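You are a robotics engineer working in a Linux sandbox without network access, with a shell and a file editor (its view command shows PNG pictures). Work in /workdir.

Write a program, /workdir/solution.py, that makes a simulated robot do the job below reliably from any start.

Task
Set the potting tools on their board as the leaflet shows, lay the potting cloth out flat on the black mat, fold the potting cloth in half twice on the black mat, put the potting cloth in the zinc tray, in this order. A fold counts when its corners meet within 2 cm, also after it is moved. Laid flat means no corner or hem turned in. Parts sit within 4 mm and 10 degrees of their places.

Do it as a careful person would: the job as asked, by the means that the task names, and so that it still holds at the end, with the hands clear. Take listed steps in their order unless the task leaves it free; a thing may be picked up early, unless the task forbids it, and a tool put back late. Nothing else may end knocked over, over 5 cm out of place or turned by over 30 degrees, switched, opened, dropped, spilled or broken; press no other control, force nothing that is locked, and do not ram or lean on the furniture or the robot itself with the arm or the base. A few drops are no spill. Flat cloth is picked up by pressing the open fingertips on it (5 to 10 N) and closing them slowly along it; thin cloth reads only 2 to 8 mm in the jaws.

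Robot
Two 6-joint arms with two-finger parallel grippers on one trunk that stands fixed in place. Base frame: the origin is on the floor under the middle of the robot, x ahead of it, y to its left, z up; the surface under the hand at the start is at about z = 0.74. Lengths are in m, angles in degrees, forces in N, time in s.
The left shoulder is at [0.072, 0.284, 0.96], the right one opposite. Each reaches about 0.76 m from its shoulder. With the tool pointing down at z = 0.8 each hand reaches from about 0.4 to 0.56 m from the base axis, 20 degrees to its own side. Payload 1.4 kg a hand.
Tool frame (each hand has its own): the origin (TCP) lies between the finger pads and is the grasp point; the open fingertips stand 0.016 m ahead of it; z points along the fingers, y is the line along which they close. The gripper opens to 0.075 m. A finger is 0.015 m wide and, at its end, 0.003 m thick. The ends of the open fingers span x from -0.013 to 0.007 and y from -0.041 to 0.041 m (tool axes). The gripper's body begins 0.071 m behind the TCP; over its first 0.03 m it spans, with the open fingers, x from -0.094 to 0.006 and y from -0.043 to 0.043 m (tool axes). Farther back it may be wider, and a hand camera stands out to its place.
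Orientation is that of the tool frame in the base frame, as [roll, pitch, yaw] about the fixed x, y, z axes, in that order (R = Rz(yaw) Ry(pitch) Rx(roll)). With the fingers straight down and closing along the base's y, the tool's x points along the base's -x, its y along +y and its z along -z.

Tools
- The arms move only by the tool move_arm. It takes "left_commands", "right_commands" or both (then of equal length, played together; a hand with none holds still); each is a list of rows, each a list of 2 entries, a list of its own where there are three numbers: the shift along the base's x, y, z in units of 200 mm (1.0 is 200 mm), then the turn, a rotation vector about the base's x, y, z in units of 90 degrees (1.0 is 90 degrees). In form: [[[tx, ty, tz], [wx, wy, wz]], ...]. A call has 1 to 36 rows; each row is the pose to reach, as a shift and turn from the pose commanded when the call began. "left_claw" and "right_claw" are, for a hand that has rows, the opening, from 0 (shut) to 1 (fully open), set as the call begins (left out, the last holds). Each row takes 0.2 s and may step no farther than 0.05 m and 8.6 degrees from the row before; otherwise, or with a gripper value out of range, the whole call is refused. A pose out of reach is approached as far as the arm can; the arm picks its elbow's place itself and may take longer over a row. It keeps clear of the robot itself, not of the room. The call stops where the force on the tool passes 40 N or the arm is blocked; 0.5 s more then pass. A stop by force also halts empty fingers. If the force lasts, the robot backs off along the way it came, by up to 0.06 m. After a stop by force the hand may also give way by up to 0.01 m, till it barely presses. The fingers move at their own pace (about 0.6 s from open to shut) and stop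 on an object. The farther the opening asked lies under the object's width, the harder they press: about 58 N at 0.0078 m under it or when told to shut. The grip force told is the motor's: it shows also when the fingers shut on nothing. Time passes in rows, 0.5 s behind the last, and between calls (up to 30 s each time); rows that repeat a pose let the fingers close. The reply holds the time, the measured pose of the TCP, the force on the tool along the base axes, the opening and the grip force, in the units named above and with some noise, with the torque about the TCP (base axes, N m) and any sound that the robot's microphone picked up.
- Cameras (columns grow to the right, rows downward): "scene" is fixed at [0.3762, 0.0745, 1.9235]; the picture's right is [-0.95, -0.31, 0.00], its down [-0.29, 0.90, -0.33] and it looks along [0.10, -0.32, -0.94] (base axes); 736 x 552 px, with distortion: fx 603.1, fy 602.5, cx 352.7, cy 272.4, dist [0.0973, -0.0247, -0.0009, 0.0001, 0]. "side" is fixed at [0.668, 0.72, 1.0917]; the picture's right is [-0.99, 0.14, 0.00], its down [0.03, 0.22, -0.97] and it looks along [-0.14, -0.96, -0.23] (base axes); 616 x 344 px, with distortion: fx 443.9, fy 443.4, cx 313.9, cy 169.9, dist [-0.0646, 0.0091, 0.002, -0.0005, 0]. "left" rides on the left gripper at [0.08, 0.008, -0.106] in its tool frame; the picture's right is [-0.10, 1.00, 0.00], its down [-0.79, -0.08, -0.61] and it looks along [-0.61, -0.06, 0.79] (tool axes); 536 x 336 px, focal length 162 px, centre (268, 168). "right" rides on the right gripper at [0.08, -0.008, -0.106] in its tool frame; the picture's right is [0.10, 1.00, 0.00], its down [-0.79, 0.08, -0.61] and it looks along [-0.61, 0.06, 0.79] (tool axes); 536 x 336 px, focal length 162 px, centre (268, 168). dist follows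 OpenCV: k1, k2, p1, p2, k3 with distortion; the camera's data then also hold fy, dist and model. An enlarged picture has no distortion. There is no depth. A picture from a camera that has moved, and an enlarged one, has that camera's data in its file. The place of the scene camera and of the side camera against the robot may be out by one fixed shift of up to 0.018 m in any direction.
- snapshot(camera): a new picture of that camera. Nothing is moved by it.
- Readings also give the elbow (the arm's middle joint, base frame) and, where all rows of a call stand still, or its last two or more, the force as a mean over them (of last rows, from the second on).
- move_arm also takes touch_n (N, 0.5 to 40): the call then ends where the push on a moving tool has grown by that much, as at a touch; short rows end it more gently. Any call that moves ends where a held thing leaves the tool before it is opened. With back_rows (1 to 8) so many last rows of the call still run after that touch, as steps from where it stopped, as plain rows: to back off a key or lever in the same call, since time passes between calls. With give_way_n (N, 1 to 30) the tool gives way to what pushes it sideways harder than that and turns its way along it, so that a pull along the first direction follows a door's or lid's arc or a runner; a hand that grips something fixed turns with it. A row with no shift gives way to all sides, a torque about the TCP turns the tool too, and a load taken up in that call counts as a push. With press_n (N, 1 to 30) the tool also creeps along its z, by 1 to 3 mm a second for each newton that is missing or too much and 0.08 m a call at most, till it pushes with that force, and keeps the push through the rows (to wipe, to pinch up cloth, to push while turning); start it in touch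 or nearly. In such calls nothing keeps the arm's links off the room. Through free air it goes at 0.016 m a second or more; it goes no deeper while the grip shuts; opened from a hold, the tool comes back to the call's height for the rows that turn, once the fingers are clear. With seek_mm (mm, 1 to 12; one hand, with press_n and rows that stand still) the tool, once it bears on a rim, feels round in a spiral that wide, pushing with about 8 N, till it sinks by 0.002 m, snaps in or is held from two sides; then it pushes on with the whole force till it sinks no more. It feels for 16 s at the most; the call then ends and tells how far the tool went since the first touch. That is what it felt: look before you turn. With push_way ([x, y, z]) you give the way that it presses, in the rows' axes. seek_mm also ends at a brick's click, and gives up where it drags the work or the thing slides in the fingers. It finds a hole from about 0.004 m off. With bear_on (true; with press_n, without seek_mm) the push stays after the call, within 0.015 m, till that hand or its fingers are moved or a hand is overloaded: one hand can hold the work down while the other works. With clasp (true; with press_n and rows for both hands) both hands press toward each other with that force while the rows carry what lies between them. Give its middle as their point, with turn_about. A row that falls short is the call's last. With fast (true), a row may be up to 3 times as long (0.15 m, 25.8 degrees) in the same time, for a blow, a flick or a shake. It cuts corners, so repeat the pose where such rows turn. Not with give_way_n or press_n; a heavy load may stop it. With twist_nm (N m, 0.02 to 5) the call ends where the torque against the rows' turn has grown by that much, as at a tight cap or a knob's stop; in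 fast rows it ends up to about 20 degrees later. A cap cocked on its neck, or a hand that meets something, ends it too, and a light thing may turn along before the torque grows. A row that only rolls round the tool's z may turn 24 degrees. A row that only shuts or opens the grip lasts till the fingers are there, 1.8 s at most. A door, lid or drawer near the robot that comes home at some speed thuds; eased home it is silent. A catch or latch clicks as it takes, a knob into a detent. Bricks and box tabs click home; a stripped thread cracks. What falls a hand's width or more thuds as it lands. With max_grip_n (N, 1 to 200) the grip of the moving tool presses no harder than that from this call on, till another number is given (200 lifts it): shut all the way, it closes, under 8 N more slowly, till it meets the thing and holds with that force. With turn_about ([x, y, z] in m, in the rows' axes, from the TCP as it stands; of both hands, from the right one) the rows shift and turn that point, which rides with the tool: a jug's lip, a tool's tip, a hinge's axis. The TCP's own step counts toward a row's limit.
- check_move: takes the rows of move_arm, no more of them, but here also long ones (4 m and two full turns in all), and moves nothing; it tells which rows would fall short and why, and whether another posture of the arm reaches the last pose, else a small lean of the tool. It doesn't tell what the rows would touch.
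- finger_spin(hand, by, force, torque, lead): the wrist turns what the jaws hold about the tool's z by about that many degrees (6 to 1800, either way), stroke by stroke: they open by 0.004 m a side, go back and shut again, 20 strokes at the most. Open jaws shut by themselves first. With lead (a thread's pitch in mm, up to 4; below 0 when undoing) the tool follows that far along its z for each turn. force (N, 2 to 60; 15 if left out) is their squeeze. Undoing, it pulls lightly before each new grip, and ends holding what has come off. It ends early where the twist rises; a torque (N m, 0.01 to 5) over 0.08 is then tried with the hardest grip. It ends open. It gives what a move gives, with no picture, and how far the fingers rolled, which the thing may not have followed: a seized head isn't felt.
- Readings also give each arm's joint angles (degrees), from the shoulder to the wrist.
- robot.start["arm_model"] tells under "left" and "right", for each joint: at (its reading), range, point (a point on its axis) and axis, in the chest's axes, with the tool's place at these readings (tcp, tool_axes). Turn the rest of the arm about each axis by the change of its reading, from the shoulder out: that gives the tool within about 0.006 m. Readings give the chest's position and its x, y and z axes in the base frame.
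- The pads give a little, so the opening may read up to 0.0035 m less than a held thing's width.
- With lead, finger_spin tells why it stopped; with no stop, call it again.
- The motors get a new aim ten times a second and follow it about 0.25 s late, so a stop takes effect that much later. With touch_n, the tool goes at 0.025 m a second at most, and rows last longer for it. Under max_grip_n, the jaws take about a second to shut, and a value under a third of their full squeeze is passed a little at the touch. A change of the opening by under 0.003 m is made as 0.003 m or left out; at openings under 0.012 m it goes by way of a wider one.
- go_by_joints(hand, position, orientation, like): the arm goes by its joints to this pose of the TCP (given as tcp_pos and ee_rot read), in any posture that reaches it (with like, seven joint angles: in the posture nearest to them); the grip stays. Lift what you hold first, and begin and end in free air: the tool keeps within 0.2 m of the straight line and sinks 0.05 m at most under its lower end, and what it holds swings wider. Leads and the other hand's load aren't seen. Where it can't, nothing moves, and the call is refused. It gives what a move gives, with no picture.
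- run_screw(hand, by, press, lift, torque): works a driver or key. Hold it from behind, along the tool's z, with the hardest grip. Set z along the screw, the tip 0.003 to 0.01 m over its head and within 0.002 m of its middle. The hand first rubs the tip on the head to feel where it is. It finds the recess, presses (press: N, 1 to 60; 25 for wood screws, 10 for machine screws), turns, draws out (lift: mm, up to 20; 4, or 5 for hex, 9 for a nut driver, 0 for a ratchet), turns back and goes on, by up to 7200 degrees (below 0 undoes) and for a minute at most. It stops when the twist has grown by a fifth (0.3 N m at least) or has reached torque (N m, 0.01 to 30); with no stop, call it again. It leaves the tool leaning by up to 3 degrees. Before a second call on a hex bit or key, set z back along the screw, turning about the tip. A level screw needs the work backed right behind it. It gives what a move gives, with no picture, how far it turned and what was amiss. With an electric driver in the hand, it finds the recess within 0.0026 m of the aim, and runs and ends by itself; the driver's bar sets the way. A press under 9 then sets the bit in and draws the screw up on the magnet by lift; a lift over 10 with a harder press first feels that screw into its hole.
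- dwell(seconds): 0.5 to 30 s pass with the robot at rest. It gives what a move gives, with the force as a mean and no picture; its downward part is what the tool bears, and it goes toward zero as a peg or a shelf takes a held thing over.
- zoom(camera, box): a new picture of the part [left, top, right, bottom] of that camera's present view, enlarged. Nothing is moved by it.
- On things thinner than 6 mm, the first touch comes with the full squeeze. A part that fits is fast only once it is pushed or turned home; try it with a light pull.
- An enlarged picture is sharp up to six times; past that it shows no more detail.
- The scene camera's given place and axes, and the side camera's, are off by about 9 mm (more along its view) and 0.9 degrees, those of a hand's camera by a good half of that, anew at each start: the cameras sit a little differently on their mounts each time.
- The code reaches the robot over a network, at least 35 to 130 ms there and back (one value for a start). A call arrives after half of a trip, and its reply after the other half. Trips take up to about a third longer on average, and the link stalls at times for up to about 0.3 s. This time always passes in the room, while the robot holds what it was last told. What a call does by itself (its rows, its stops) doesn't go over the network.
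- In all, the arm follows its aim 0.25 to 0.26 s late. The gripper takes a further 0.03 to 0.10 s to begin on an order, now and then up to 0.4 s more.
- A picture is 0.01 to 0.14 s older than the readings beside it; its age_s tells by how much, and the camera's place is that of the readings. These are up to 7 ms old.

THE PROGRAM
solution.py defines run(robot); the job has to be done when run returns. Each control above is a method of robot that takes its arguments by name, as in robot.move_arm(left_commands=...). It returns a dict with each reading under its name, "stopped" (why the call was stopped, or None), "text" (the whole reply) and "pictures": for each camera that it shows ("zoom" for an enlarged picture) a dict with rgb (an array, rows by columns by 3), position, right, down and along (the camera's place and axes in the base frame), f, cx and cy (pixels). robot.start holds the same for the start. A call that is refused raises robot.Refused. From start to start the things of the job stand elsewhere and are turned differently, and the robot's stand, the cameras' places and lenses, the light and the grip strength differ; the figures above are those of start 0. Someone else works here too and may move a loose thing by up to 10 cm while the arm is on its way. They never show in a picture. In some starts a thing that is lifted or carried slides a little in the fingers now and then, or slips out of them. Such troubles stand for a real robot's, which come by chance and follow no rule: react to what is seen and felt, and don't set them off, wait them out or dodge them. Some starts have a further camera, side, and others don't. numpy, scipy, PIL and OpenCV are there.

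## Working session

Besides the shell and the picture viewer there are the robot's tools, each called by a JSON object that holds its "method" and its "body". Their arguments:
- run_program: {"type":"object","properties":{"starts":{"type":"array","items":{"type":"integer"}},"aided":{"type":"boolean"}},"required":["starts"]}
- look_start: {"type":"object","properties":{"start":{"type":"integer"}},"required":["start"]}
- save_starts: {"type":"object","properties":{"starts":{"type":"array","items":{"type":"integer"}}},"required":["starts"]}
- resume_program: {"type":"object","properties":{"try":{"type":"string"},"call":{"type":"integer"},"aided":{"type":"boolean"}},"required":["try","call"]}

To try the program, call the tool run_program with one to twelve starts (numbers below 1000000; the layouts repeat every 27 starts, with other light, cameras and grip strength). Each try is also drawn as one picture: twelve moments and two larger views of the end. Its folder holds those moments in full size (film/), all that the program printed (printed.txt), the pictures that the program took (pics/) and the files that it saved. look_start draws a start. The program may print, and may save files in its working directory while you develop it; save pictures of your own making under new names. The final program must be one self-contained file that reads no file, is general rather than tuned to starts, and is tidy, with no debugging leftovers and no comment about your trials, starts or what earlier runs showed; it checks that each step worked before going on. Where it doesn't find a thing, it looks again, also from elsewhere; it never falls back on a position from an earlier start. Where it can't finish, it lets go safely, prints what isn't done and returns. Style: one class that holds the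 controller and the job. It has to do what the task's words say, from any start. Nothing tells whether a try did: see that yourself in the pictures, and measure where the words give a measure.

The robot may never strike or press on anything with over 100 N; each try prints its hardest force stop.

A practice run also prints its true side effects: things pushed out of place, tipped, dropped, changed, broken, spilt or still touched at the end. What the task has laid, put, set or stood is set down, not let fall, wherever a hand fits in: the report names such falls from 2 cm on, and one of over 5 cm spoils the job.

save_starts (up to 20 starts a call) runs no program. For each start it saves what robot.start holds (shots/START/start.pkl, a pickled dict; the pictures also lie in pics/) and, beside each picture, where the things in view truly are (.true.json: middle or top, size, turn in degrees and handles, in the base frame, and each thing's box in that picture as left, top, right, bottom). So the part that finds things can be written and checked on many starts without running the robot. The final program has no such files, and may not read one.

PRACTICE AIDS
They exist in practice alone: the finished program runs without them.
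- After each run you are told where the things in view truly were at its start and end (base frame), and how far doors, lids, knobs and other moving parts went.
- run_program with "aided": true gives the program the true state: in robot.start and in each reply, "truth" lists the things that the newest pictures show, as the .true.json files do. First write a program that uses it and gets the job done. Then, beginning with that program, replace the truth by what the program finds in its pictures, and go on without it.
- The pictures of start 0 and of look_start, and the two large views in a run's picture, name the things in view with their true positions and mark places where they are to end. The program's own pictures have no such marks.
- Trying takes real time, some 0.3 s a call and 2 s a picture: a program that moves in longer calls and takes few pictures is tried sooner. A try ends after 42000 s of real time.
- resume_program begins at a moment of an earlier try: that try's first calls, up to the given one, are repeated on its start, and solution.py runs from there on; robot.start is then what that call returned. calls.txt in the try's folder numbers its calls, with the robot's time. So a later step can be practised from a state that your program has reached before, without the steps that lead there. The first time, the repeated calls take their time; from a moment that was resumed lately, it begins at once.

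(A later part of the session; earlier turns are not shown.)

View /workdir/tmp/m1.png

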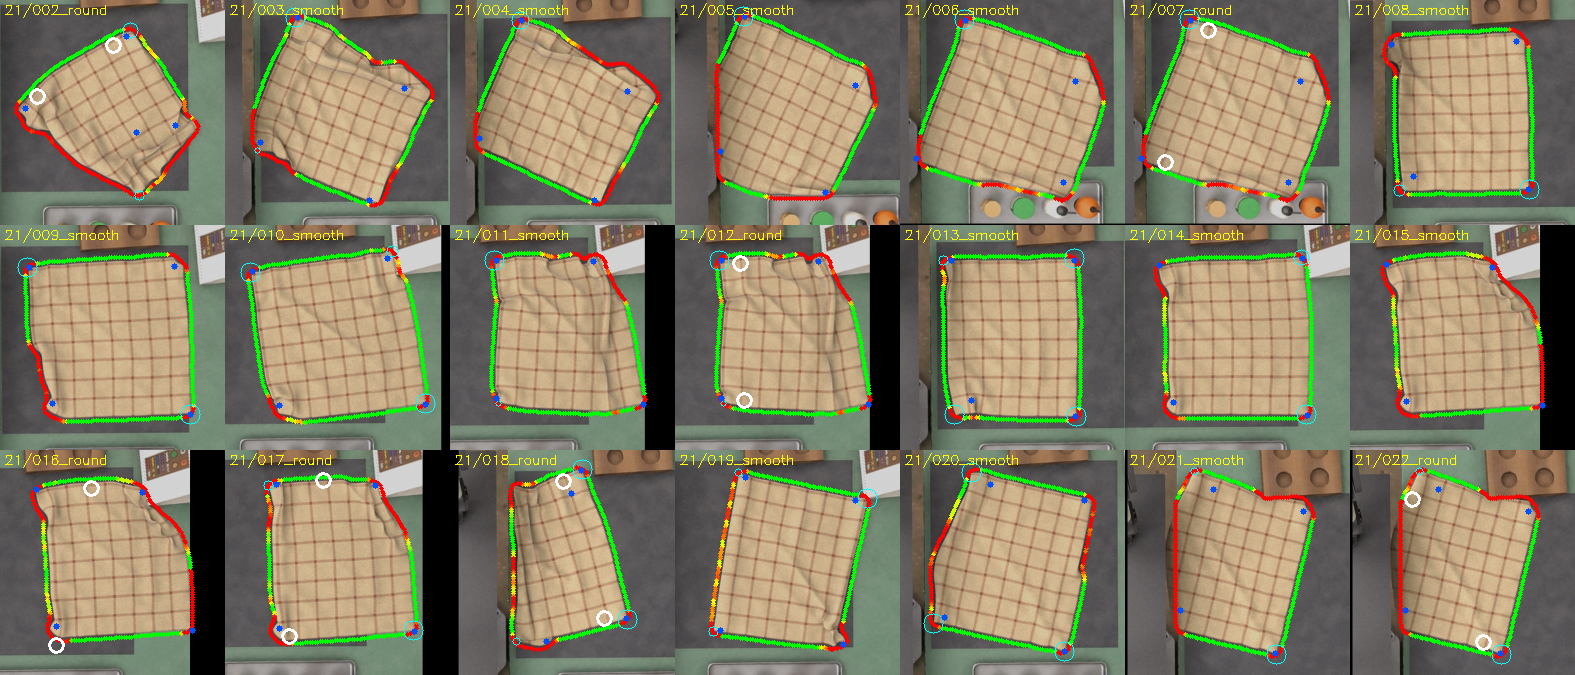

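View /workdir/tmp/m.png

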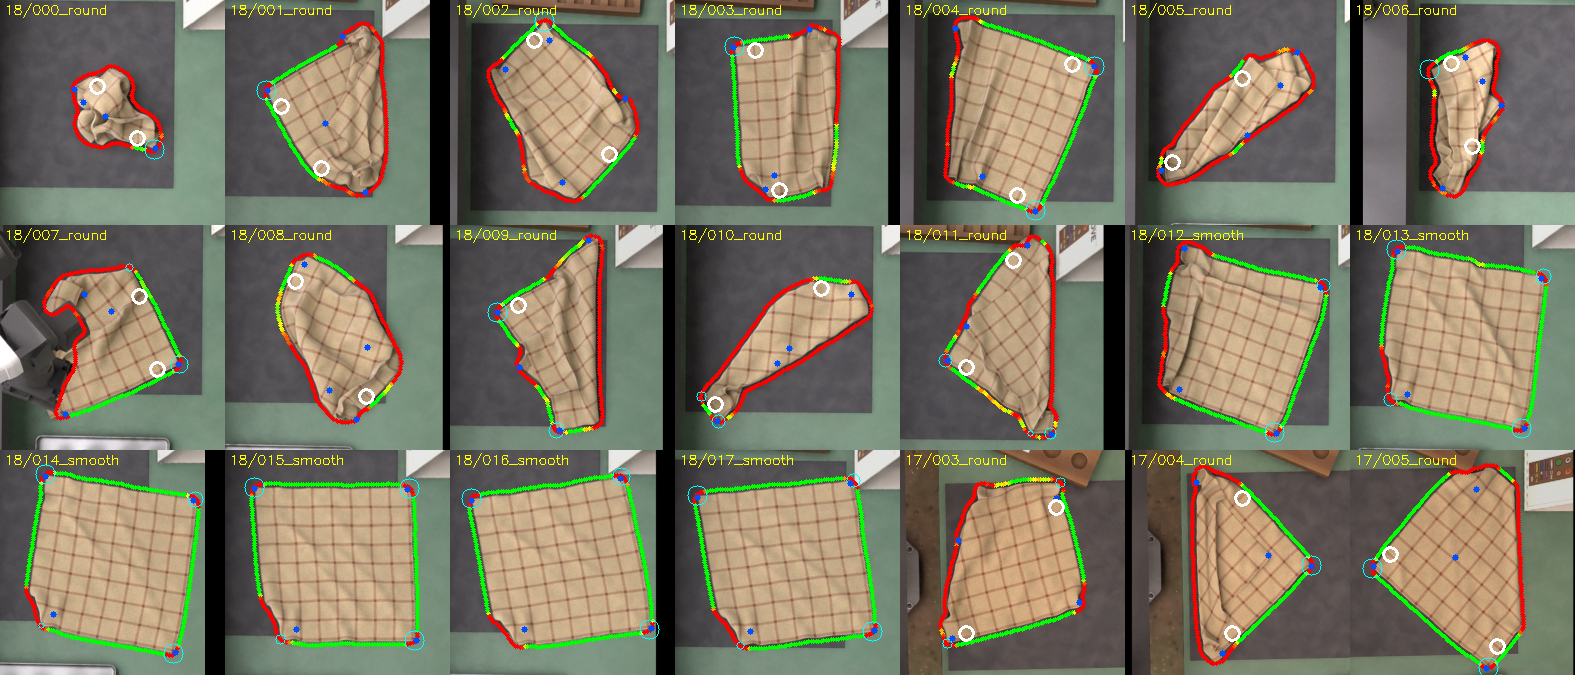

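```bash
cd /workdir && for s in 17 24; do grep -v "board share\|tray moved\|moved \|corner dist\|^real" runs/059_start$s/dev.txt | sed -n '/CHECKPOINT flat/,$p' | cut -c1-215; done; grep -v "board share\|tray moved\|moved " runs/059_start18/dev.txt | sed -n '/004_round/,/007_round/p' | cut -c1-170
```

```text
CHECKPOINT flat call 329 clock 600.7
   fold: grip 91 mid [ 0.403 -0.043] way -178 [0.  0.1 6.9] tilt [23, 23]
   shift left [5.6 2.6] 0.98 known 0.76
   shift right [-2.6 -0.4] 1.00 known 0.73
   pinch left lean 0 0.0025 [[-1, 0, 1], [-1, 0, -3], [-1, 0, -3]]
   pinch right lean 0 0.0025 [[-1, 0, 1], [-2, -1, -1], [-2, -1, -1]]
   laid {'03': [2, 3, 1], '12': [-2, 4, 0]}
FOLD 016_fold1 share 0.511 {'03': [2, 3, 1], '12': [-2, 4, 0]} top 0.751 t 644 n 355
CHECKPOINT fold1 call 358 clock 645.7
STRIP 017_strip share 0.515 flaw 2 [381, 189, 381, 190] [1, 2, 2, 2] 2 facing -179 here 56.8/55.1 best 1.5/0.9 swing 90 by [0.054 0.001] {'03': [2, 3, 1], '12': [-2, 4, 0]}
   stroke right [128.  24.   0.] 27 [[-2, 1, 4], [-3, 1, 3], [127, 25, 1]]
STRIP 018_strip share 0.514 flaw 2 [381, 189, 382, 190] [1, 2, 2, 1] 0 facing -154 here 118.7/117.1 best 1.3/0.9 swing 70 by [-0.01  0.06] {'03': [1, 4, 1], '12': [-4, 2, 0]}
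   stroke left [-73. -53.   0.] 19 [[-1, 0, 3], [-1, 1, 2], [-69, -46, 4]]
STRIP 019_strip share 0.513 flaw 2 [378, 189, 383, 190] [2, 1, 2, 2] 1 facing -138 here 4.6/3.1 best 1.3/0.9 swing 40 by [0.029 0.035] {'03': [-1, 4, 1], '12': [-4, 1, 0]}
   stroke right [ 81. 101.   0.] 27 [[2, 3, 5], [1, 4, 3], [90, 104, 6]]
STRIP 020_strip share 0.512 flaw 2 [382, 190, 374, 190] [1, 1, 1, 1] 2 facing -113 here 52.8/52.2 best 1.1/0.9 swing 29 by [-0.039  0.037] {'03': [-2, 3, 1], '12': [-4, -1, 1]}
   stroke right [ -30. -127.    0.] 27 [[0, 0, 5], [-1, 0, 5], [-20, -124, 5]]
STRIP 021_strip share 0.513 flaw 2 [380, 189, 382, 189] [2, 1, 2, 1] 1 facing -89 here 1.0/0.8 best 1.1/0.9 swing 0 by [-0.005  0.031] {'03': [-4, 2, 1], '12': [-3, -3, 1]}
CHECKPOINT strip call 412 clock 763.2
   fold: grip 90 mid [ 0.375 -0.015] way -179 [0.8 0.3 5.7] tilt [27, 34]
   shift left [3.1 0.6] 0.98 known 0.84
   shift right [-2.6  0.4] 0.99 known 0.61
   pinch left lean 24 0.0025 [[-1, 1, 4], [-3, 2, 1], [-2, 3, 1]]
   pinch right lean 28 0.0037 [[-1, 1, 5], [-2, 1, 2], [-3, 2, 3]]
STRIP 027_strip share 0.470 flaw 38 [338, 190, 359, 190] [3, 1, 5, 1] 3 facing -89 here 1.0/0.8 best 1.1/0.9 swing 0 by [-0.004  0.032] {'03': [-12, 6, -1], '12': [8, 3, 1]}
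   stroke right [-53.  -0.   0.] 0 [[-1, 0, 4], [-1, -1, 3], [-42, 6, 4]]
STRIP 028_strip share 0.509 flaw 4 [380, 187, 378, 190] [2, 2, 4, 1] 4 facing -90 here 1.6/0.8 best 1.1/0.9 swing 10 by [0.014 0.09 ] {'03': [-13, 6, -2], '12': [8, 3, 1]}
CHECKPOINT strip call 451 clock 833.7
   fold: grip 88 mid [ 0.375 -0.001] way 178 [0.8 0.3 6.1] tilt [27, 34]
   shift left [-0.1 -0.6] 0.86 known 0.84
   shift right [-2.9  0.6] 0.99 known 0.62
   pinch left lean 24 0.0028 [[0, 0, 4], [-2, 1, 1], [1, 4, 3]]
   pinch right lean 28 0.0034 [[-1, 3, 5], [-2, 2, 2], [-1, 3, 3]]
STRIP 034_strip share 0.463 flaw 38 [338, 190, 357, 188] [4, 3, 3, 2] 2 facing -91 here 1.6/0.8 best 1.1/0.9 swing 10 by [0.015 0.09 ] {'03': [-24, 11, -2], '12': [18, 10, -3]}
   stroke right [53. -2.  0.] 0 [[-1, 0, 2], [-2, 0, 1], [58, -1, 2]]
STRIP 035_strip share 0.505 flaw 9 [381, 190, 375, 189] [9, 2, 8, 4] 5 facing -89 here 1.1/0.8 best 1.2/0.9 swing 10 by [-0.016  0.097] {'03': [-20, 7, -2], '12': [19, 9, -3]}
   stroke right [-24.  -0.   0.] 0 [[0, 1, 5], [0, 1, 4], [-13, 4, 5]]
STRIP 036_strip share 0.507 flaw 7 [379, 188, 380, 189] [7, 2, 7, 3] 8 facing -89 here 1.1/0.8 best 1.2/0.9 swing 10 by [-0.009  0.095] {'03': [-21, 7, -3], '12': [19, 9, -3]}
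CHECKPOINT strip call 500 clock 929.3
   fold: grip 92 mid [ 0.375 -0.029] way -177 [0.8 0.3 5.5] tilt [27, 34]
   shift left [3.6 0.6] 0.90 known 0.84
   shift right [-3.4  0.4] 0.98 known 0.61
   pinch left lean 24 0.004 [[0, 0, 4], [-2, 0, 1], [-1, 1, 1]]
   pinch right lean 28 0.004 [[-1, 2, 5], [-1, 1, 2], [-2, 2, 3]]
   laid {'01': [-4, -3, -2], '02': [-35, 10, -1], '03': [-22, 9, 0], '12': [-31, 13, 1], '13': [-18, 12, 2], '23': [13, -1, 1]}
FOLD 042_fold2 share 0.263 {'01': [-5, -3, -2], '02': [-35, 10, -1], '03': [-22, 9, 0], '12': [-30, 13, 1], '13': [-17, 12, 2], '23': [13, -1, 1]} top 0.775 t 979 n 528
CHECKPOINT fold2 call 531 clock 981.3
PACKET 043_packet share 0.267 [189, 188, 192, 209] swing 60 {'01': [-5, -3, -2], '02': [-35, 10, -1], '03': [-22, 9, 0], '12': [-30, 13, 1], '13': [-17, 12, 2], '23': [13, -1, 1]}
   stroke right [0. 0. 0.] 60 [[1, 1, 5], [1, 1, 4], [3, 12, 6]]
PACKET 044_packet share 0.267 [189, 187, 194, 209] swing 24 {'01': [-2, -5, -2], '02': [-35, -11, -1], '03': [-23, -5, 0], '12': [-33, -6, 1], '13': [-21, 0, 2], '23': [12, 6, 1]}
   stroke right [0. 0. 0.] 25 [[-1, -2, 5], [-1, -2, 4], [2, 4, 5]]
PACKET 045_packet share 0.267 [188, 187, 195, 209] swing 8 {'01': [0, -5, -3], '02': [-30, -20, -2], '03': [-20, -11, -1], '12': [-30, -15, 1], '13': [-20, -6, 2], '23': [10, 9, 1]}
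   tow inf False size [0.188 0.187 0.195 0.209]
PACKET 046_packet share 0.267 [188, 187, 195, 209] swing 8 {'01': [0, -5, -3], '02': [-30, -20, -2], '03': [-20, -11, -1], '12': [-30, -15, 1], '13': [-20, -6, 2], '23': [10, 9, 1]}
   tow inf False size [0.188 0.187 0.195 0.209]
PACKET 047_packet share 0.267 [188, 187, 195, 209] swing 8 {'01': [0, -5, -3], '02': [-30, -20, -2], '03': [-20, -11, -1], '12': [-30, -15, 1], '13': [-20, -6, 2], '23': [10, 9, 1]}
   tow inf False size [0.188 0.187 0.195 0.209]
PACKET 048_packet share 0.267 [188, 187, 195, 209] swing 8 {'01': [0, -5, -3], '02': [-30, -20, -2], '03': [-20, -11, -1], '12': [-30, -15, 1], '13': [-20, -6, 2], '23': [10, 9, 1]}
   tow inf False size [0.188 0.187 0.195 0.209]
PACKET 049_packet share 0.267 [188, 187, 195, 209] swing 8 {'01': [0, -5, -3], '02': [-30, -20, -2], '03': [-20, -11, -1], '12': [-30, -15, 1], '13': [-20, -6, 2], '23': [10, 9, 1]}
   tow inf False size [0.188 0.187 0.195 0.209]
STOWED False
CHECKPOINT flat call 322 clock 558.2
   fold: grip 88 mid [0.401 0.136] way 178 [0.  0.  7.2] tilt [23, 31]
   shift left [-1.4 -0.4] 0.99 known 0.73
   shift right [-0.4  1.9] 0.99 known 0.77
   pinch left lean 0 0.0026 [[-1, -1, 2], [-2, -2, 1], [-1, -1, 1]]
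   pinch right lean 0 0.0026 [[-3, -1, 2], [-5, 1, 0], [-4, 1, 0]]
   laid {'01': [2, 4, -4], '23': [1, 2, 1]}
FOLD 017_fold1 share 0.510 {'01': [2, 5, -4], '23': [1, 2, 1]} top 0.75 t 604 n 351
CHECKPOINT fold1 call 354 clock 606.2
STRIP 018_strip share 0.515 flaw 2 [381, 191, 379, 190] [1, 1, 2, 1] 3 facing -179 here 56.5/54.5 best 1.6/0.9 swing 70 by [-0.004 -0.043] {'01': [2, 5, -4], '23': [1, 2, 1]}
   stroke right [128.  23.   0.] 27 [[0, 2, 5], [0, 2, 4], [129, 28, 2]]
STRIP 019_strip share 0.512 flaw 3 [382, 189, 380, 189] [1, 2, 2, 1] 4 facing -153 here 54.5/52.4 best 1.4/0.9 swing 70 by [-0.084 -0.041] {'01': [0, 5, -4], '23': [0, 3, 1]}
   stroke left [-104.  -77.    0.] 27 [[-1, 0, 3], [-1, 0, 3], [-96, -87, 5]]
STRIP 020_strip share 0.513 flaw 3 [382, 190, 381, 189] [1, 1, 2, 1] 5 facing -128 here 1.9/0.9 best 1.3/0.9 swing 50 by [-0.027 -0.008] {'01': [-1, 5, -4], '23': [-1, 2, 1]}
CHECKPOINT strip call 381 clock 663.8
   fold: grip 50 mid [0.373 0.136] way 140 [0.8 0.5 9.1] tilt [34, 3]
   shift left [0.4 1.1] 0.98 known 0.65
   shift right [-0.6  4.4] 0.99 known 0.84
   pinch left lean 24 0.0035 [[-2, 0, 7], [-2, 1, 4], [-7, 3, 5]]
   pinch right lean 28 0.0038 [[0, 3, 6], [-1, 3, 4], [2, 2, 4]]
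   laid {'01': [15, -14, 0], '02': [17, -20, 0], '03': [14, 0, 0], '12': [2, -6, 0], '13': [-1, 14, 0], '23': [-3, 20, 0]}
FOLD 026_fold2 share 0.263 {'01': [15, -15, 0], '02': [17, -21, 0], '03': [14, -1, 0], '12': [2, -6, 0], '13': [-1, 14, 0], '23': [-3, 20, 0]} top 0.765 t 718 n 412
CHECKPOINT fold2 call 415 clock 719.7
PACKET 027_packet share 0.269 [189, 188, 198, 205] swing 91 {'01': [15, -15, 0], '02': [17, -21, 0], '03': [14, -1, 0], '12': [2, -6, 0], '13': [-1, 14, 0], '23': [-3, 20, 0]}
   stroke left [0. 0. 0.] 80 [[-2, -1, 5], [-2, -1, 4], [6, 2, 5]]
PACKET 028_packet share 0.266 [188, 184, 198, 207] swing 23 {'01': [19, 7, 0], '02': [26, 7, 0], '03': [6, 12, 0], '12': [7, 0, 0], '13': [-13, 5, 0], '23': [-20, 5, 0]}
   stroke left [0. 0. 0.] 23 [[-1, 1, 5], [-2, 1, 4], [-2, 0, 5]]
PACKET 029_packet share 0.267 [189, 183, 199, 208] swing 7 {'01': [16, 13, 0], '02': [22, 14, 0], '03': [2, 13, 0], '12': [6, 1, 0], '13': [-14, 0, 0], '23': [-20, -1, 0]}
   tow inf False size [0.189 0.183 0.199 0.208]
PACKET 030_packet share 0.267 [189, 183, 199, 208] swing 6 {'01': [16, 13, 0], '02': [22, 14, 0], '03': [2, 13, 0], '12': [6, 1, 0], '13': [-14, 0, 0], '23': [-20, -1, 0]}
   tow inf False size [0.189 0.183 0.199 0.208]
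PACKET 031_packet share 0.267 [189, 183, 199, 208] swing 6 {'01': [16, 13, 0], '02': [22, 14, 0], '03': [2, 13, 0], '12': [6, 1, 0], '13': [-14, 0, 0], '23': [-20, -1, 0]}
   tow inf False size [0.189 0.183 0.199 0.208]
PACKET 032_packet share 0.267 [189, 183, 199, 208] swing 6 {'01': [16, 13, 0], '02': [22, 14, 0], '03': [2, 13, 0], '12': [6, 1, 0], '13': [-14, 0, 0], '23': [-20, -1, 0]}
   tow inf False size [0.189 0.183 0.199 0.208]
PACKET 033_packet share 0.268 [189, 183, 199, 208] swing 6 {'01': [16, 13, 0], '02': [22, 14, 0], '03': [2, 13, 0], '12': [6, 1, 0], '13': [-14, 0, 0], '23': [-20, -1, 0]}
   tow inf False size [0.189 0.183 0.199 0.208]
STOWED False
ROUND 004_round share 0.76 {'left': '1.0', 'right': '1.0'} open 0.75 tshort [224, 2, 31, 13] z [0, 1, 3, 1] t 371 n 214
   corner dist [362, 53, 293, 345]
   pinch left lean 0 0.0115 [[6, -1, 5], [4, 0, 0], [2, 0, 0]]
   corner dist [66, 318, 430, 104]
   pinch right lean 0 0.0025 [[-1, 0, 1], [-3, 0, -3], [-4, 0, -3]]
   [stop] 239 stopped in row 12 (left hand): the held thing left the tool; the comma
   stretch 0.317 -> 0.317 0.317 0.0 0.0025
   lay way -141 cost 0.03 7.1 drag 0.07 len 0.36 [array([ 0.217, -0.048])]
   pair score 2.36 worth 1.2 0.7 hold 0.6 len 0.261 dir 50 cost 0.5 fetch [0, 0]
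ROUND 005_round share 0.34 {'left': '1.0', 'right': '0.6'} open 0.34 tshort [154, 26, 286, 144] z [1, 9, 1, 1] t 435 n 251
   corner dist [289, 94, 151, 133]
   pinch left lean 0 0.0032 [[-1, 1, 4], [-2, 1, 3], [-2, 0, 3]]
   corner dist [31, 294, 394, 189]
   pinch right lean 28 0.0025 [[-1, -1, 6], [-2, -2, 4], [-7, -8, 4]]
   stretch 0.214 -> 0.244 0.215 0.0032 0.0025
   flip -0.044 -1
   lay way 179 cost 0.19 13.9 drag 0.07 len 0.39 [array([0.214, 0.171]), array([ 0.212, -0.028])]
   pair score 3.11 worth 1.9 1.0 hold 0.3 len 0.205 dir 104 cost 0.1 fetch [0, 0]
ROUND 006_round share 0.28 {'left': '1.0', 'right': '1.0'} open 0.28 tshort [132, 57, 304, 303] z [1, 16, 1, 1] t 494 n 284
   corner dist [298, 38, 86, 155]
   pinch left lean 12 0.0032 [[-1, 0, 5], [-1, 0, 4], [-3, 6, 5]]
   [short] 298 oached as far as the arm can: row 24 (row 24: the arm would meet the other arm; short by 0.01 m and 1.0 degrees) right joints allow a turn about the tool's
   corner dist [123, 188, 162, 122]
   pinch right lean 12 0.0022 [[5, -4, 3], [5, -5, -1], [2, -9, -1]]
   stretch 0.204 -> 0.264 0.227 0.0032 0.0022
   flip 0.003 -1
   lay way 179 cost 0.14 14.4 drag 0.07 len 0.39 [array([0.215, 0.174]), array([ 0.213, -0.031])]
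   [short] 313 proached as far as the arm can: row 1 (row 1: the arm would meet the other arm; short by 0.006 m and 0.0 degrees) right_tcp_pos: [0.2912, -0.0187, 0.8573] 
   put down ['left', 'right']
   [short] 314 proached as far as the arm can: row 1 (row 1: the arm would meet the other arm; short by 0.019 m and 5.0 degrees) right_tcp_pos: [0.2914, -0.0201, 0.8574] 
   put down ['left', 'right']
   [short] 315 proached as far as the arm can: row 1 (row 1: the arm would meet the other arm; short by 0.029 m and 0.0 degrees) right_tcp_pos: [0.2818, -0.0288, 0.877] r
   put down ['left', 'right']
   [short] 316 proached as far as the arm can: row 1 (row 1: the arm would meet the other arm; short by 0.016 m and 0.0 degrees) right_tcp_pos: [0.2721, -0.0384, 0.8932] 
   [short] 318 as far as the arm can: row 3 (row 3: joint 4 at its end (1 is at the shoulder); short by 0.013 m and 1.0 degrees) left joints allow a turn about the tool's
   [short] 319 as far as the arm can: row 1 (row 1: joint 4 at its end (1 is at the shoulder); short by 0.025 m and 2.0 degrees) left joints allow a turn about the tool's
   pair score 3.20 worth 1.3 1.9 hold 0.1 len 0.179 dir 104 cost 0.0 fetch [0, 0]
ROUND 007_round share 0.44 {'left': '1.0', 'right': '1.0'} open 0.59 tshort [77, 81, 293, 170] z [1, 31, 1, 1] t 554 n 322
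```

```bash
cd /workdir && python - <<'EOF'
from vl import *
import glob
rows=[]
for s in(17,24):
    d='runs/059_start%d/'%s;ims=[vload(glob.glob(d+'v_*fold1.pkl')[0]).rgb[::-1],vload(glob.glob(d+'v_*fold2.pkl')[0]).rgb[::-1]]+[np.array(Image.open(f)) for f in sorted(glob.glob(d+'f_*.png'))[-1:]]
    r=np.hstack([cv2.resize(i,(int(460*i.shape[1]/i.shape[0]),460)) for i in ims]);rows.append(np.pad(r,((0,0),(0,max(0,1600-r.shape[1])),(0,0)))[:,:1600])
Image.fromarray(np.vstack(rows)).save('tmp/m.png')
EOF
```

```text
(no output)
```

View /workdir/tmp/m.png

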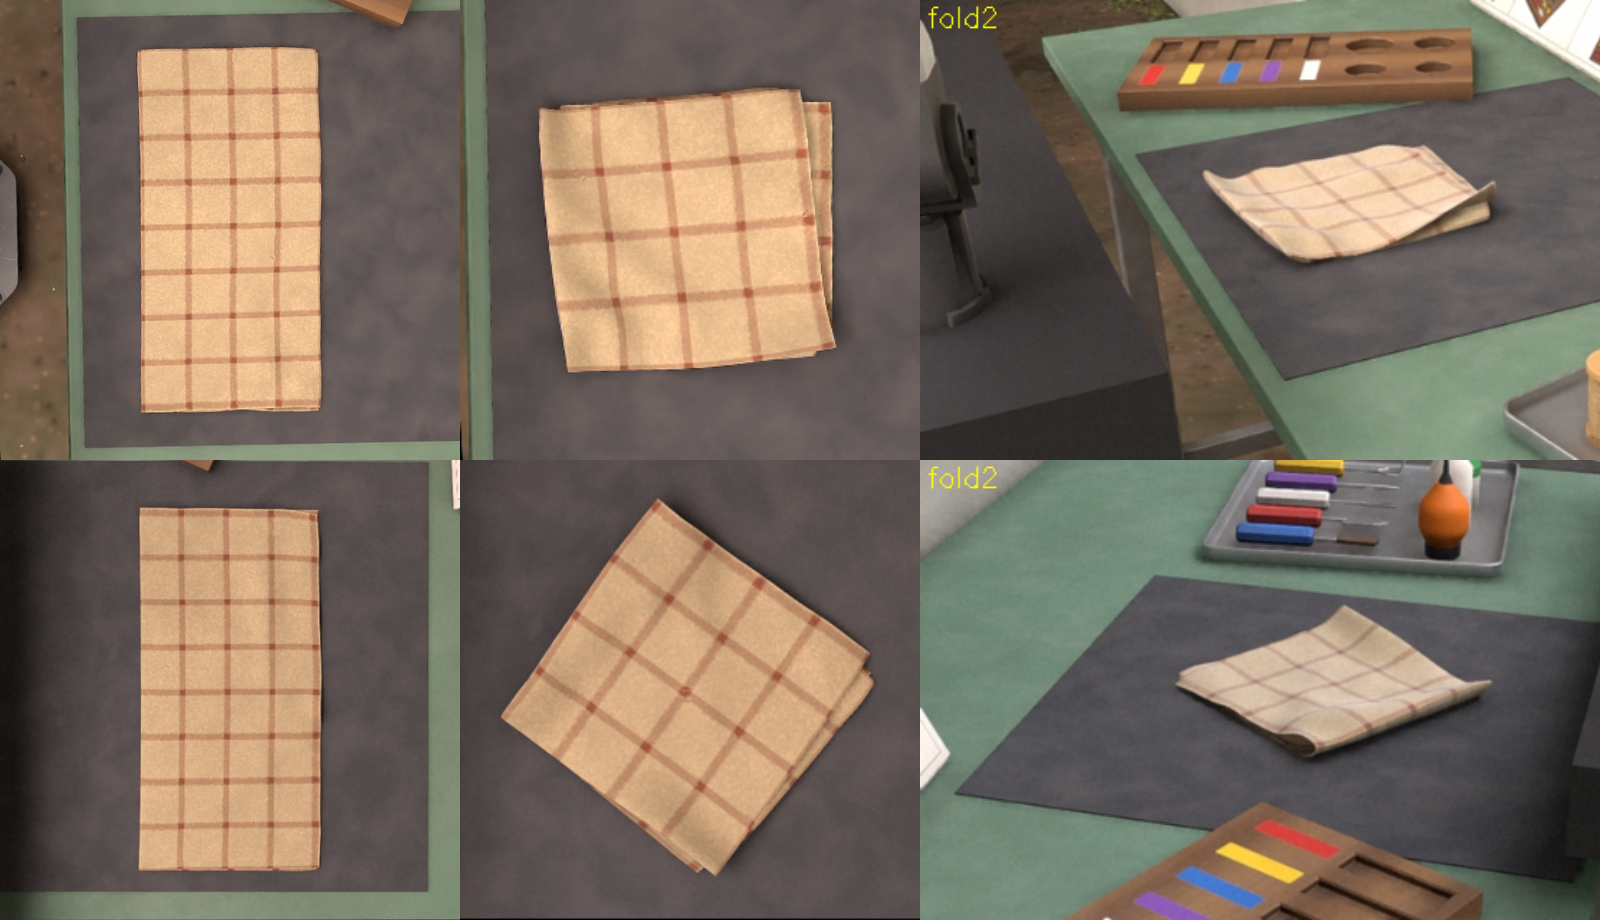

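```bash
cd /workdir && grep -h "hems moved" runs/059_start17/dev.txt runs/059_start24/dev.txt; cat exp/qlib.py | cut -c1-260; cut -c1-200 runs/053_start21/dev.txt | grep -v "board share\|tray moved" | tail -32
```

```text
   hems moved [-21. -22.  21.  23.]
   hems moved [ 11. -10. -21.  20.]
   hems moved [ 12.  -9. -19.  24.]
   hems moved [ 21. -24. -23.  20.]
   hems moved [ 23. -22. -21.  23.]
   hems moved [-12. -12.  36.  38.]
class Lay:
    def __init__(s,j,sequel,tilt=SECOND_TILTS):
        s.j=j;closed=j.stage[1]
        v,st=j.arrange_strip(closed);p=j.plan_folds(j.crease_grips(v,st.corners,(0,2),STRIP_INSETS),tilt,sequel)[0];g=p.grip;s.p,s.g,s.poses,s.v,s.st=p,g,g.poses,v,st
        dev_place(j,p);s.end=p.middle+p.way*(HALF_SIDE/2-RIDGE)
        C=true_corners(j);lead=[i for i in range(4) if (C[i,:2]-C[:,:2].mean(0))@p.way>0];trail=[i for i in range(4) if i not in lead]
        s.order=sorted(trail,key=lambda i:-C[i,2]);s.order+=sorted(lead,key=lambda i:(i-s.order[0])%2);log('order',s.order)
        for h,T in s.poses.items(): j.travel(h,shifted(T,.06*UP),FOLD_GAP,still=2)
        shifts={h:j.cloth_shift(h,v,apply(T,FINGERTIP)[:2]) for h,T in s.poses.items()}
        s.at={h:shifted(T,lift_to(shifts[h],0.)) for h,T in s.poses.items()}
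        s.closed='left' if g.u@st.facing>0 else 'right';s.open=OTHER[s.closed];log('open hand',s.open)
    def hp(s,h,tag): frame(s.j.picture(h,[128,20,408,200]).rgb,tag)
    def rel(s,tag):
        j,p,g=s.j,s.p,s.g
        j.robot.snapshot(camera='left');C=true_corners(j)+np.r_[offset(j),0];m=(j.tip('left')+j.tip('right'))/2
        r=[[int((c-m)[:2]@p.way*1e3),int((c-m)[:2]@g.u*1e3),int((c[2]-.742)*1e3)] for c in C[s.order]]
        log('  ',tag,'s %d z %d'%((m[:2]-s.end)@p.way*1e3,(m[2]-MAT_Z)*1e3),[int(np.degrees(math.atan2(-j.where(h)[:2,2]@p.way,-j.where(h)[2,2]))) for h in HANDS],str(r).replace(', ',' '),'MAX %d'%max([0,*misfit(j).values()]),[round(j.gap(h)*1e3,1) for h in HA
    def go(s,route,step=.03):
        j,p,g=s.j,s.p,s.g
        route=[(*r,0,0,0)[:5] for r in route]
        for a,z,t,w,e in route:
            R={h:[np.r_[s.end+a*p.way+(w+SIDE[h]*(g.reach+e))*g.u,MAT_Z+z]] for h in HANDS}
            starts={h:s.acc[h][-1] for h in HANDS} if getattr(s,'acc',None) else {h:j.where(h) for h in HANDS}
            plans,c=j.plan_routes(starts,R,{h:[turn(math.radians(t)*lift_to(across(p.way),0.))@s.poses[h][:3,:3]] for h in HANDS},creased=True)
            if c>=50: s.acc=None;return log('no plan',c,a,z,t)
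            s.acc={h:(s.acc[h] if getattr(s,'acc',None) else [])+plans[h] for h in HANDS}
        j.follow(s.acc,step,free=False);s.acc=None;return True
    def pic(s,tag):
        j=s.j;m=(j.tip('left')+j.tip('right'))/2;sidepic(j,tag,np.r_[m[:2]-.05*s.p.way,MAT_Z+.07],.13)
    def pose(s,h,a,z,t=30,w=0,e=0,dz=0,tc=None,yo=0,yc=0,lo=0,lc=0,f=0):
        p,g=s.p,s.g;o=h==s.open;out=lift_to(SIDE[h]*g.u,0.);way=lift_to(p.way,0.);k=.5 if o else -.5
        R=turn(math.radians(lo if o else lc)*np.cross(UP,out))@s.poses[h][:3,:3]
        R=turn(math.radians(t if o or tc is None else tc)*np.cross(UP,way))@R
        R=turn(math.radians(yo if o else yc)*np.cross(out,way))@R
        return tip_poses(R[None],np.r_[s.end+(a+k*f)*p.way+w*SIDE[s.open]*g.u,MAT_Z+z+k*dz]+out*(g.reach+e))[0]
    def raw(s,route,step=.03,**kw):
        j=s.j;plans={h:[] for h in HANDS}
        for r in route:
            k={**kw,**(r[2] if len(r)>2 else {})}
            for h in HANDS:
                key='tc' if h!=s.open and k.get('tc') is not None else 't'
                t0=k.get(key,30)
                for d in sorted(range(-60,61,4),key=abs):
                    T=s.pose(h,r[0],r[1],**{**k,key:t0+d});sl,room=j.pose_quality(h,T[None],.01,skip=('table',OTHER[h]))
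                    if sl[0]>.05 and room[0]>.008: break
                else: return log('no pose',h,r,k)
                plans[h].append(T)
        ap=j.arms_apart({h:np.array(plans[h]) for h in HANDS}).min()
        if ap<.012: return log('crowded',ap,kw)
        j.follow(plans,step,free=False);return True
   pinch right lean 24 0.0035 [[0, 0, 4], [0, -2, 2], [1, -1, 2]]
   lift s -136 z 16 [0, 0] [[-165 94 12] [-163 95 3] [168 91 9] [165 90 9]] MAX 9 [4.4, 3.5]
   {} s -197 z 199 [29, 28] [[-23 92 38] [-8 92 29] [21 91 31] [25 96 36]] MAX 49 [4.2, 3.5]
   {'t': 10} s -202 z 203 [18, 22] [[-29 88 38] [-15 92 30] [19 87 31] [21 93 36]] MAX 52 [4.2, 3.5]
   {'t': 60} s -198 z 195 [58, 58] [[-33 84 40] [-19 82 26] [10 82 25] [13 91 28]] MAX 49 [4.1, 3.4]
   {'t': 60, 'tc': 10} s -202 z 201 [59, 23] [[-29 82 39] [-15 80 25] [11 73 24] [14 79 27]] MAX 46 [4.1, 3.3]
   {'t': 10, 'tc': 60} s -198 z 200 [18, 59] [[-26 77 35] [-13 80 26] [21 82 29] [26 93 36]] MAX 55 [3.9, 3.3]
   {} s -200 z 197 [29, 30] [[-23 82 30] [-10 86 20] [17 80 21] [20 89 26]] MAX 45 [3.9, 3.2]
   {'e': -0.01} s -199 z 198 [29, 29] [[-25 88 36] [-10 89 24] [26 84 28] [30 91 34]] MAX 56 [3.9, 3.2]
   {'e': 0.005} s -198 z 202 [29, 30] [[-24 82 36] [-10 85 26] [21 80 29] [24 87 33]] MAX 49 [3.9, 3.2]
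   {'dz': 0.025} s -199 z 199 [29, 29] [[-26 111 54] [-8 115 41] [27 109 44] [32 117 53]] MAX 60 [3.9, 3.2]
   {'dz': -0.025} s -200 z 200 [29, 30] [[-21 63 24] [-9 69 17] [15 62 17] [17 71 22]] MAX 40 [3.9, 3.2]
   {'yo': 25} s -199 z 198 [37, 30] [[-18 88 33] [-3 90 23] [25 83 27] [28 89 32]] MAX 47 [3.9, 3.2]
   {'yo': -25} s -199 z 198 [31, 29] [[-46 81 46] [-31 89 29] [9 91 28] [10 99 32]] MAX 62 [3.9, 3.2]
   {'yc': 25} s -199 z 196 [30, 56] [[-29 83 34] [-15 87 23] [17 86 26] [21 97 33]] MAX 53 [3.9, 3.1]
   {'yc': -25} s -200 z 198 [29, 17] [[-24 82 32] [-10 84 21] [19 81 24] [23 90 29]] MAX 48 [3.9, 3.1]
   {} s -199 z 197 [29, 29] [[-27 85 32] [-14 88 21] [17 83 24] [21 92 29]] MAX 50 [3.9, 3.1]
   {'lo': 15} s -198 z 197 [29, 29] [[-26 90 40] [-8 89 24] [22 89 28] [25 97 35]] MAX 52 [3.9, 3.1]
crowded 0.006332929587240129 {'lo': -15}
   {'lc': 15} s -200 z 202 [30, 30] [[-30 88 40] [-16 91 29] [13 87 31] [15 94 35]] MAX 46 [3.9, 3.1]
   {'lc': -15} s -199 z 198 [30, 45] [[-27 88 39] [-13 89 28] [19 90 30] [23 100 38]] MAX 52 [3.9, 3.1]
   {'lo': 15, 'lc': 15} s -200 z 199 [29, 30] [[-24 85 39] [-8 81 24] [18 80 27] [20 88 33]] MAX 45 [3.9, 3.1]
   {} s -200 z 200 [30, 29] [[-25 88 36] [-11 91 25] [18 87 27] [20 96 33]] MAX 47 [3.9, 3.1]
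   {'t': 55} s -98 z 130 [54, 54] [[-91 81 14] [-96 77 2] [-84 85 1] [-73 88 1]] MAX 26 [3.9, 3.1]
    END s 16 z 17 [43, 31] [[-167 91 14] [-174 89 4] [-159 97 1] [-152 98 1]] MAX 24 [3.9, 3.2]
   {'t': 55, 'dz': 0.02} s -97 z 132 [54, 54] [[-73 105 16] [-78 105 1] [-61 114 1] [-50 116 1]] MAX 29 [3.9, 3.1]
    END s 14 z 18 [44, 31] [[-163 95 14] [-171 95 5] [-156 104 1] [-147 107 1]] MAX 28 [3.9, 3.2]
   {'t': 55, 'dz': -0.02} s -97 z 131 [54, 54] [[-100 66 12] [-99 65 7] [-93 69 1] [-84 72 1]] MAX 20 [3.9, 3.0]
    END s 17 z 16 [43, 31] [[-170 88 13] [-172 90 7] [-166 93 1] [-158 95 1]] MAX 19 [3.9, 3.1]
   {'t': 55, 'step': 0.05} s -98 z 131 [54, 54] [[-92 82 15] [-98 82 4] [-84 90 1] [-75 93 1]] MAX 25 [3.9, 3.1]
    END s 15 z 16 [43, 31] [[-169 90 14] [-177 89 5] [-164 97 1] [-156 98 1]] MAX 22 [3.9, 3.2]
real {'snapshot': 25, 'zoom': 2, 'go_by_joints': 22, 'move_arm': 611, 'move_armP': 57, 'dwell': 186} cpu 7
```

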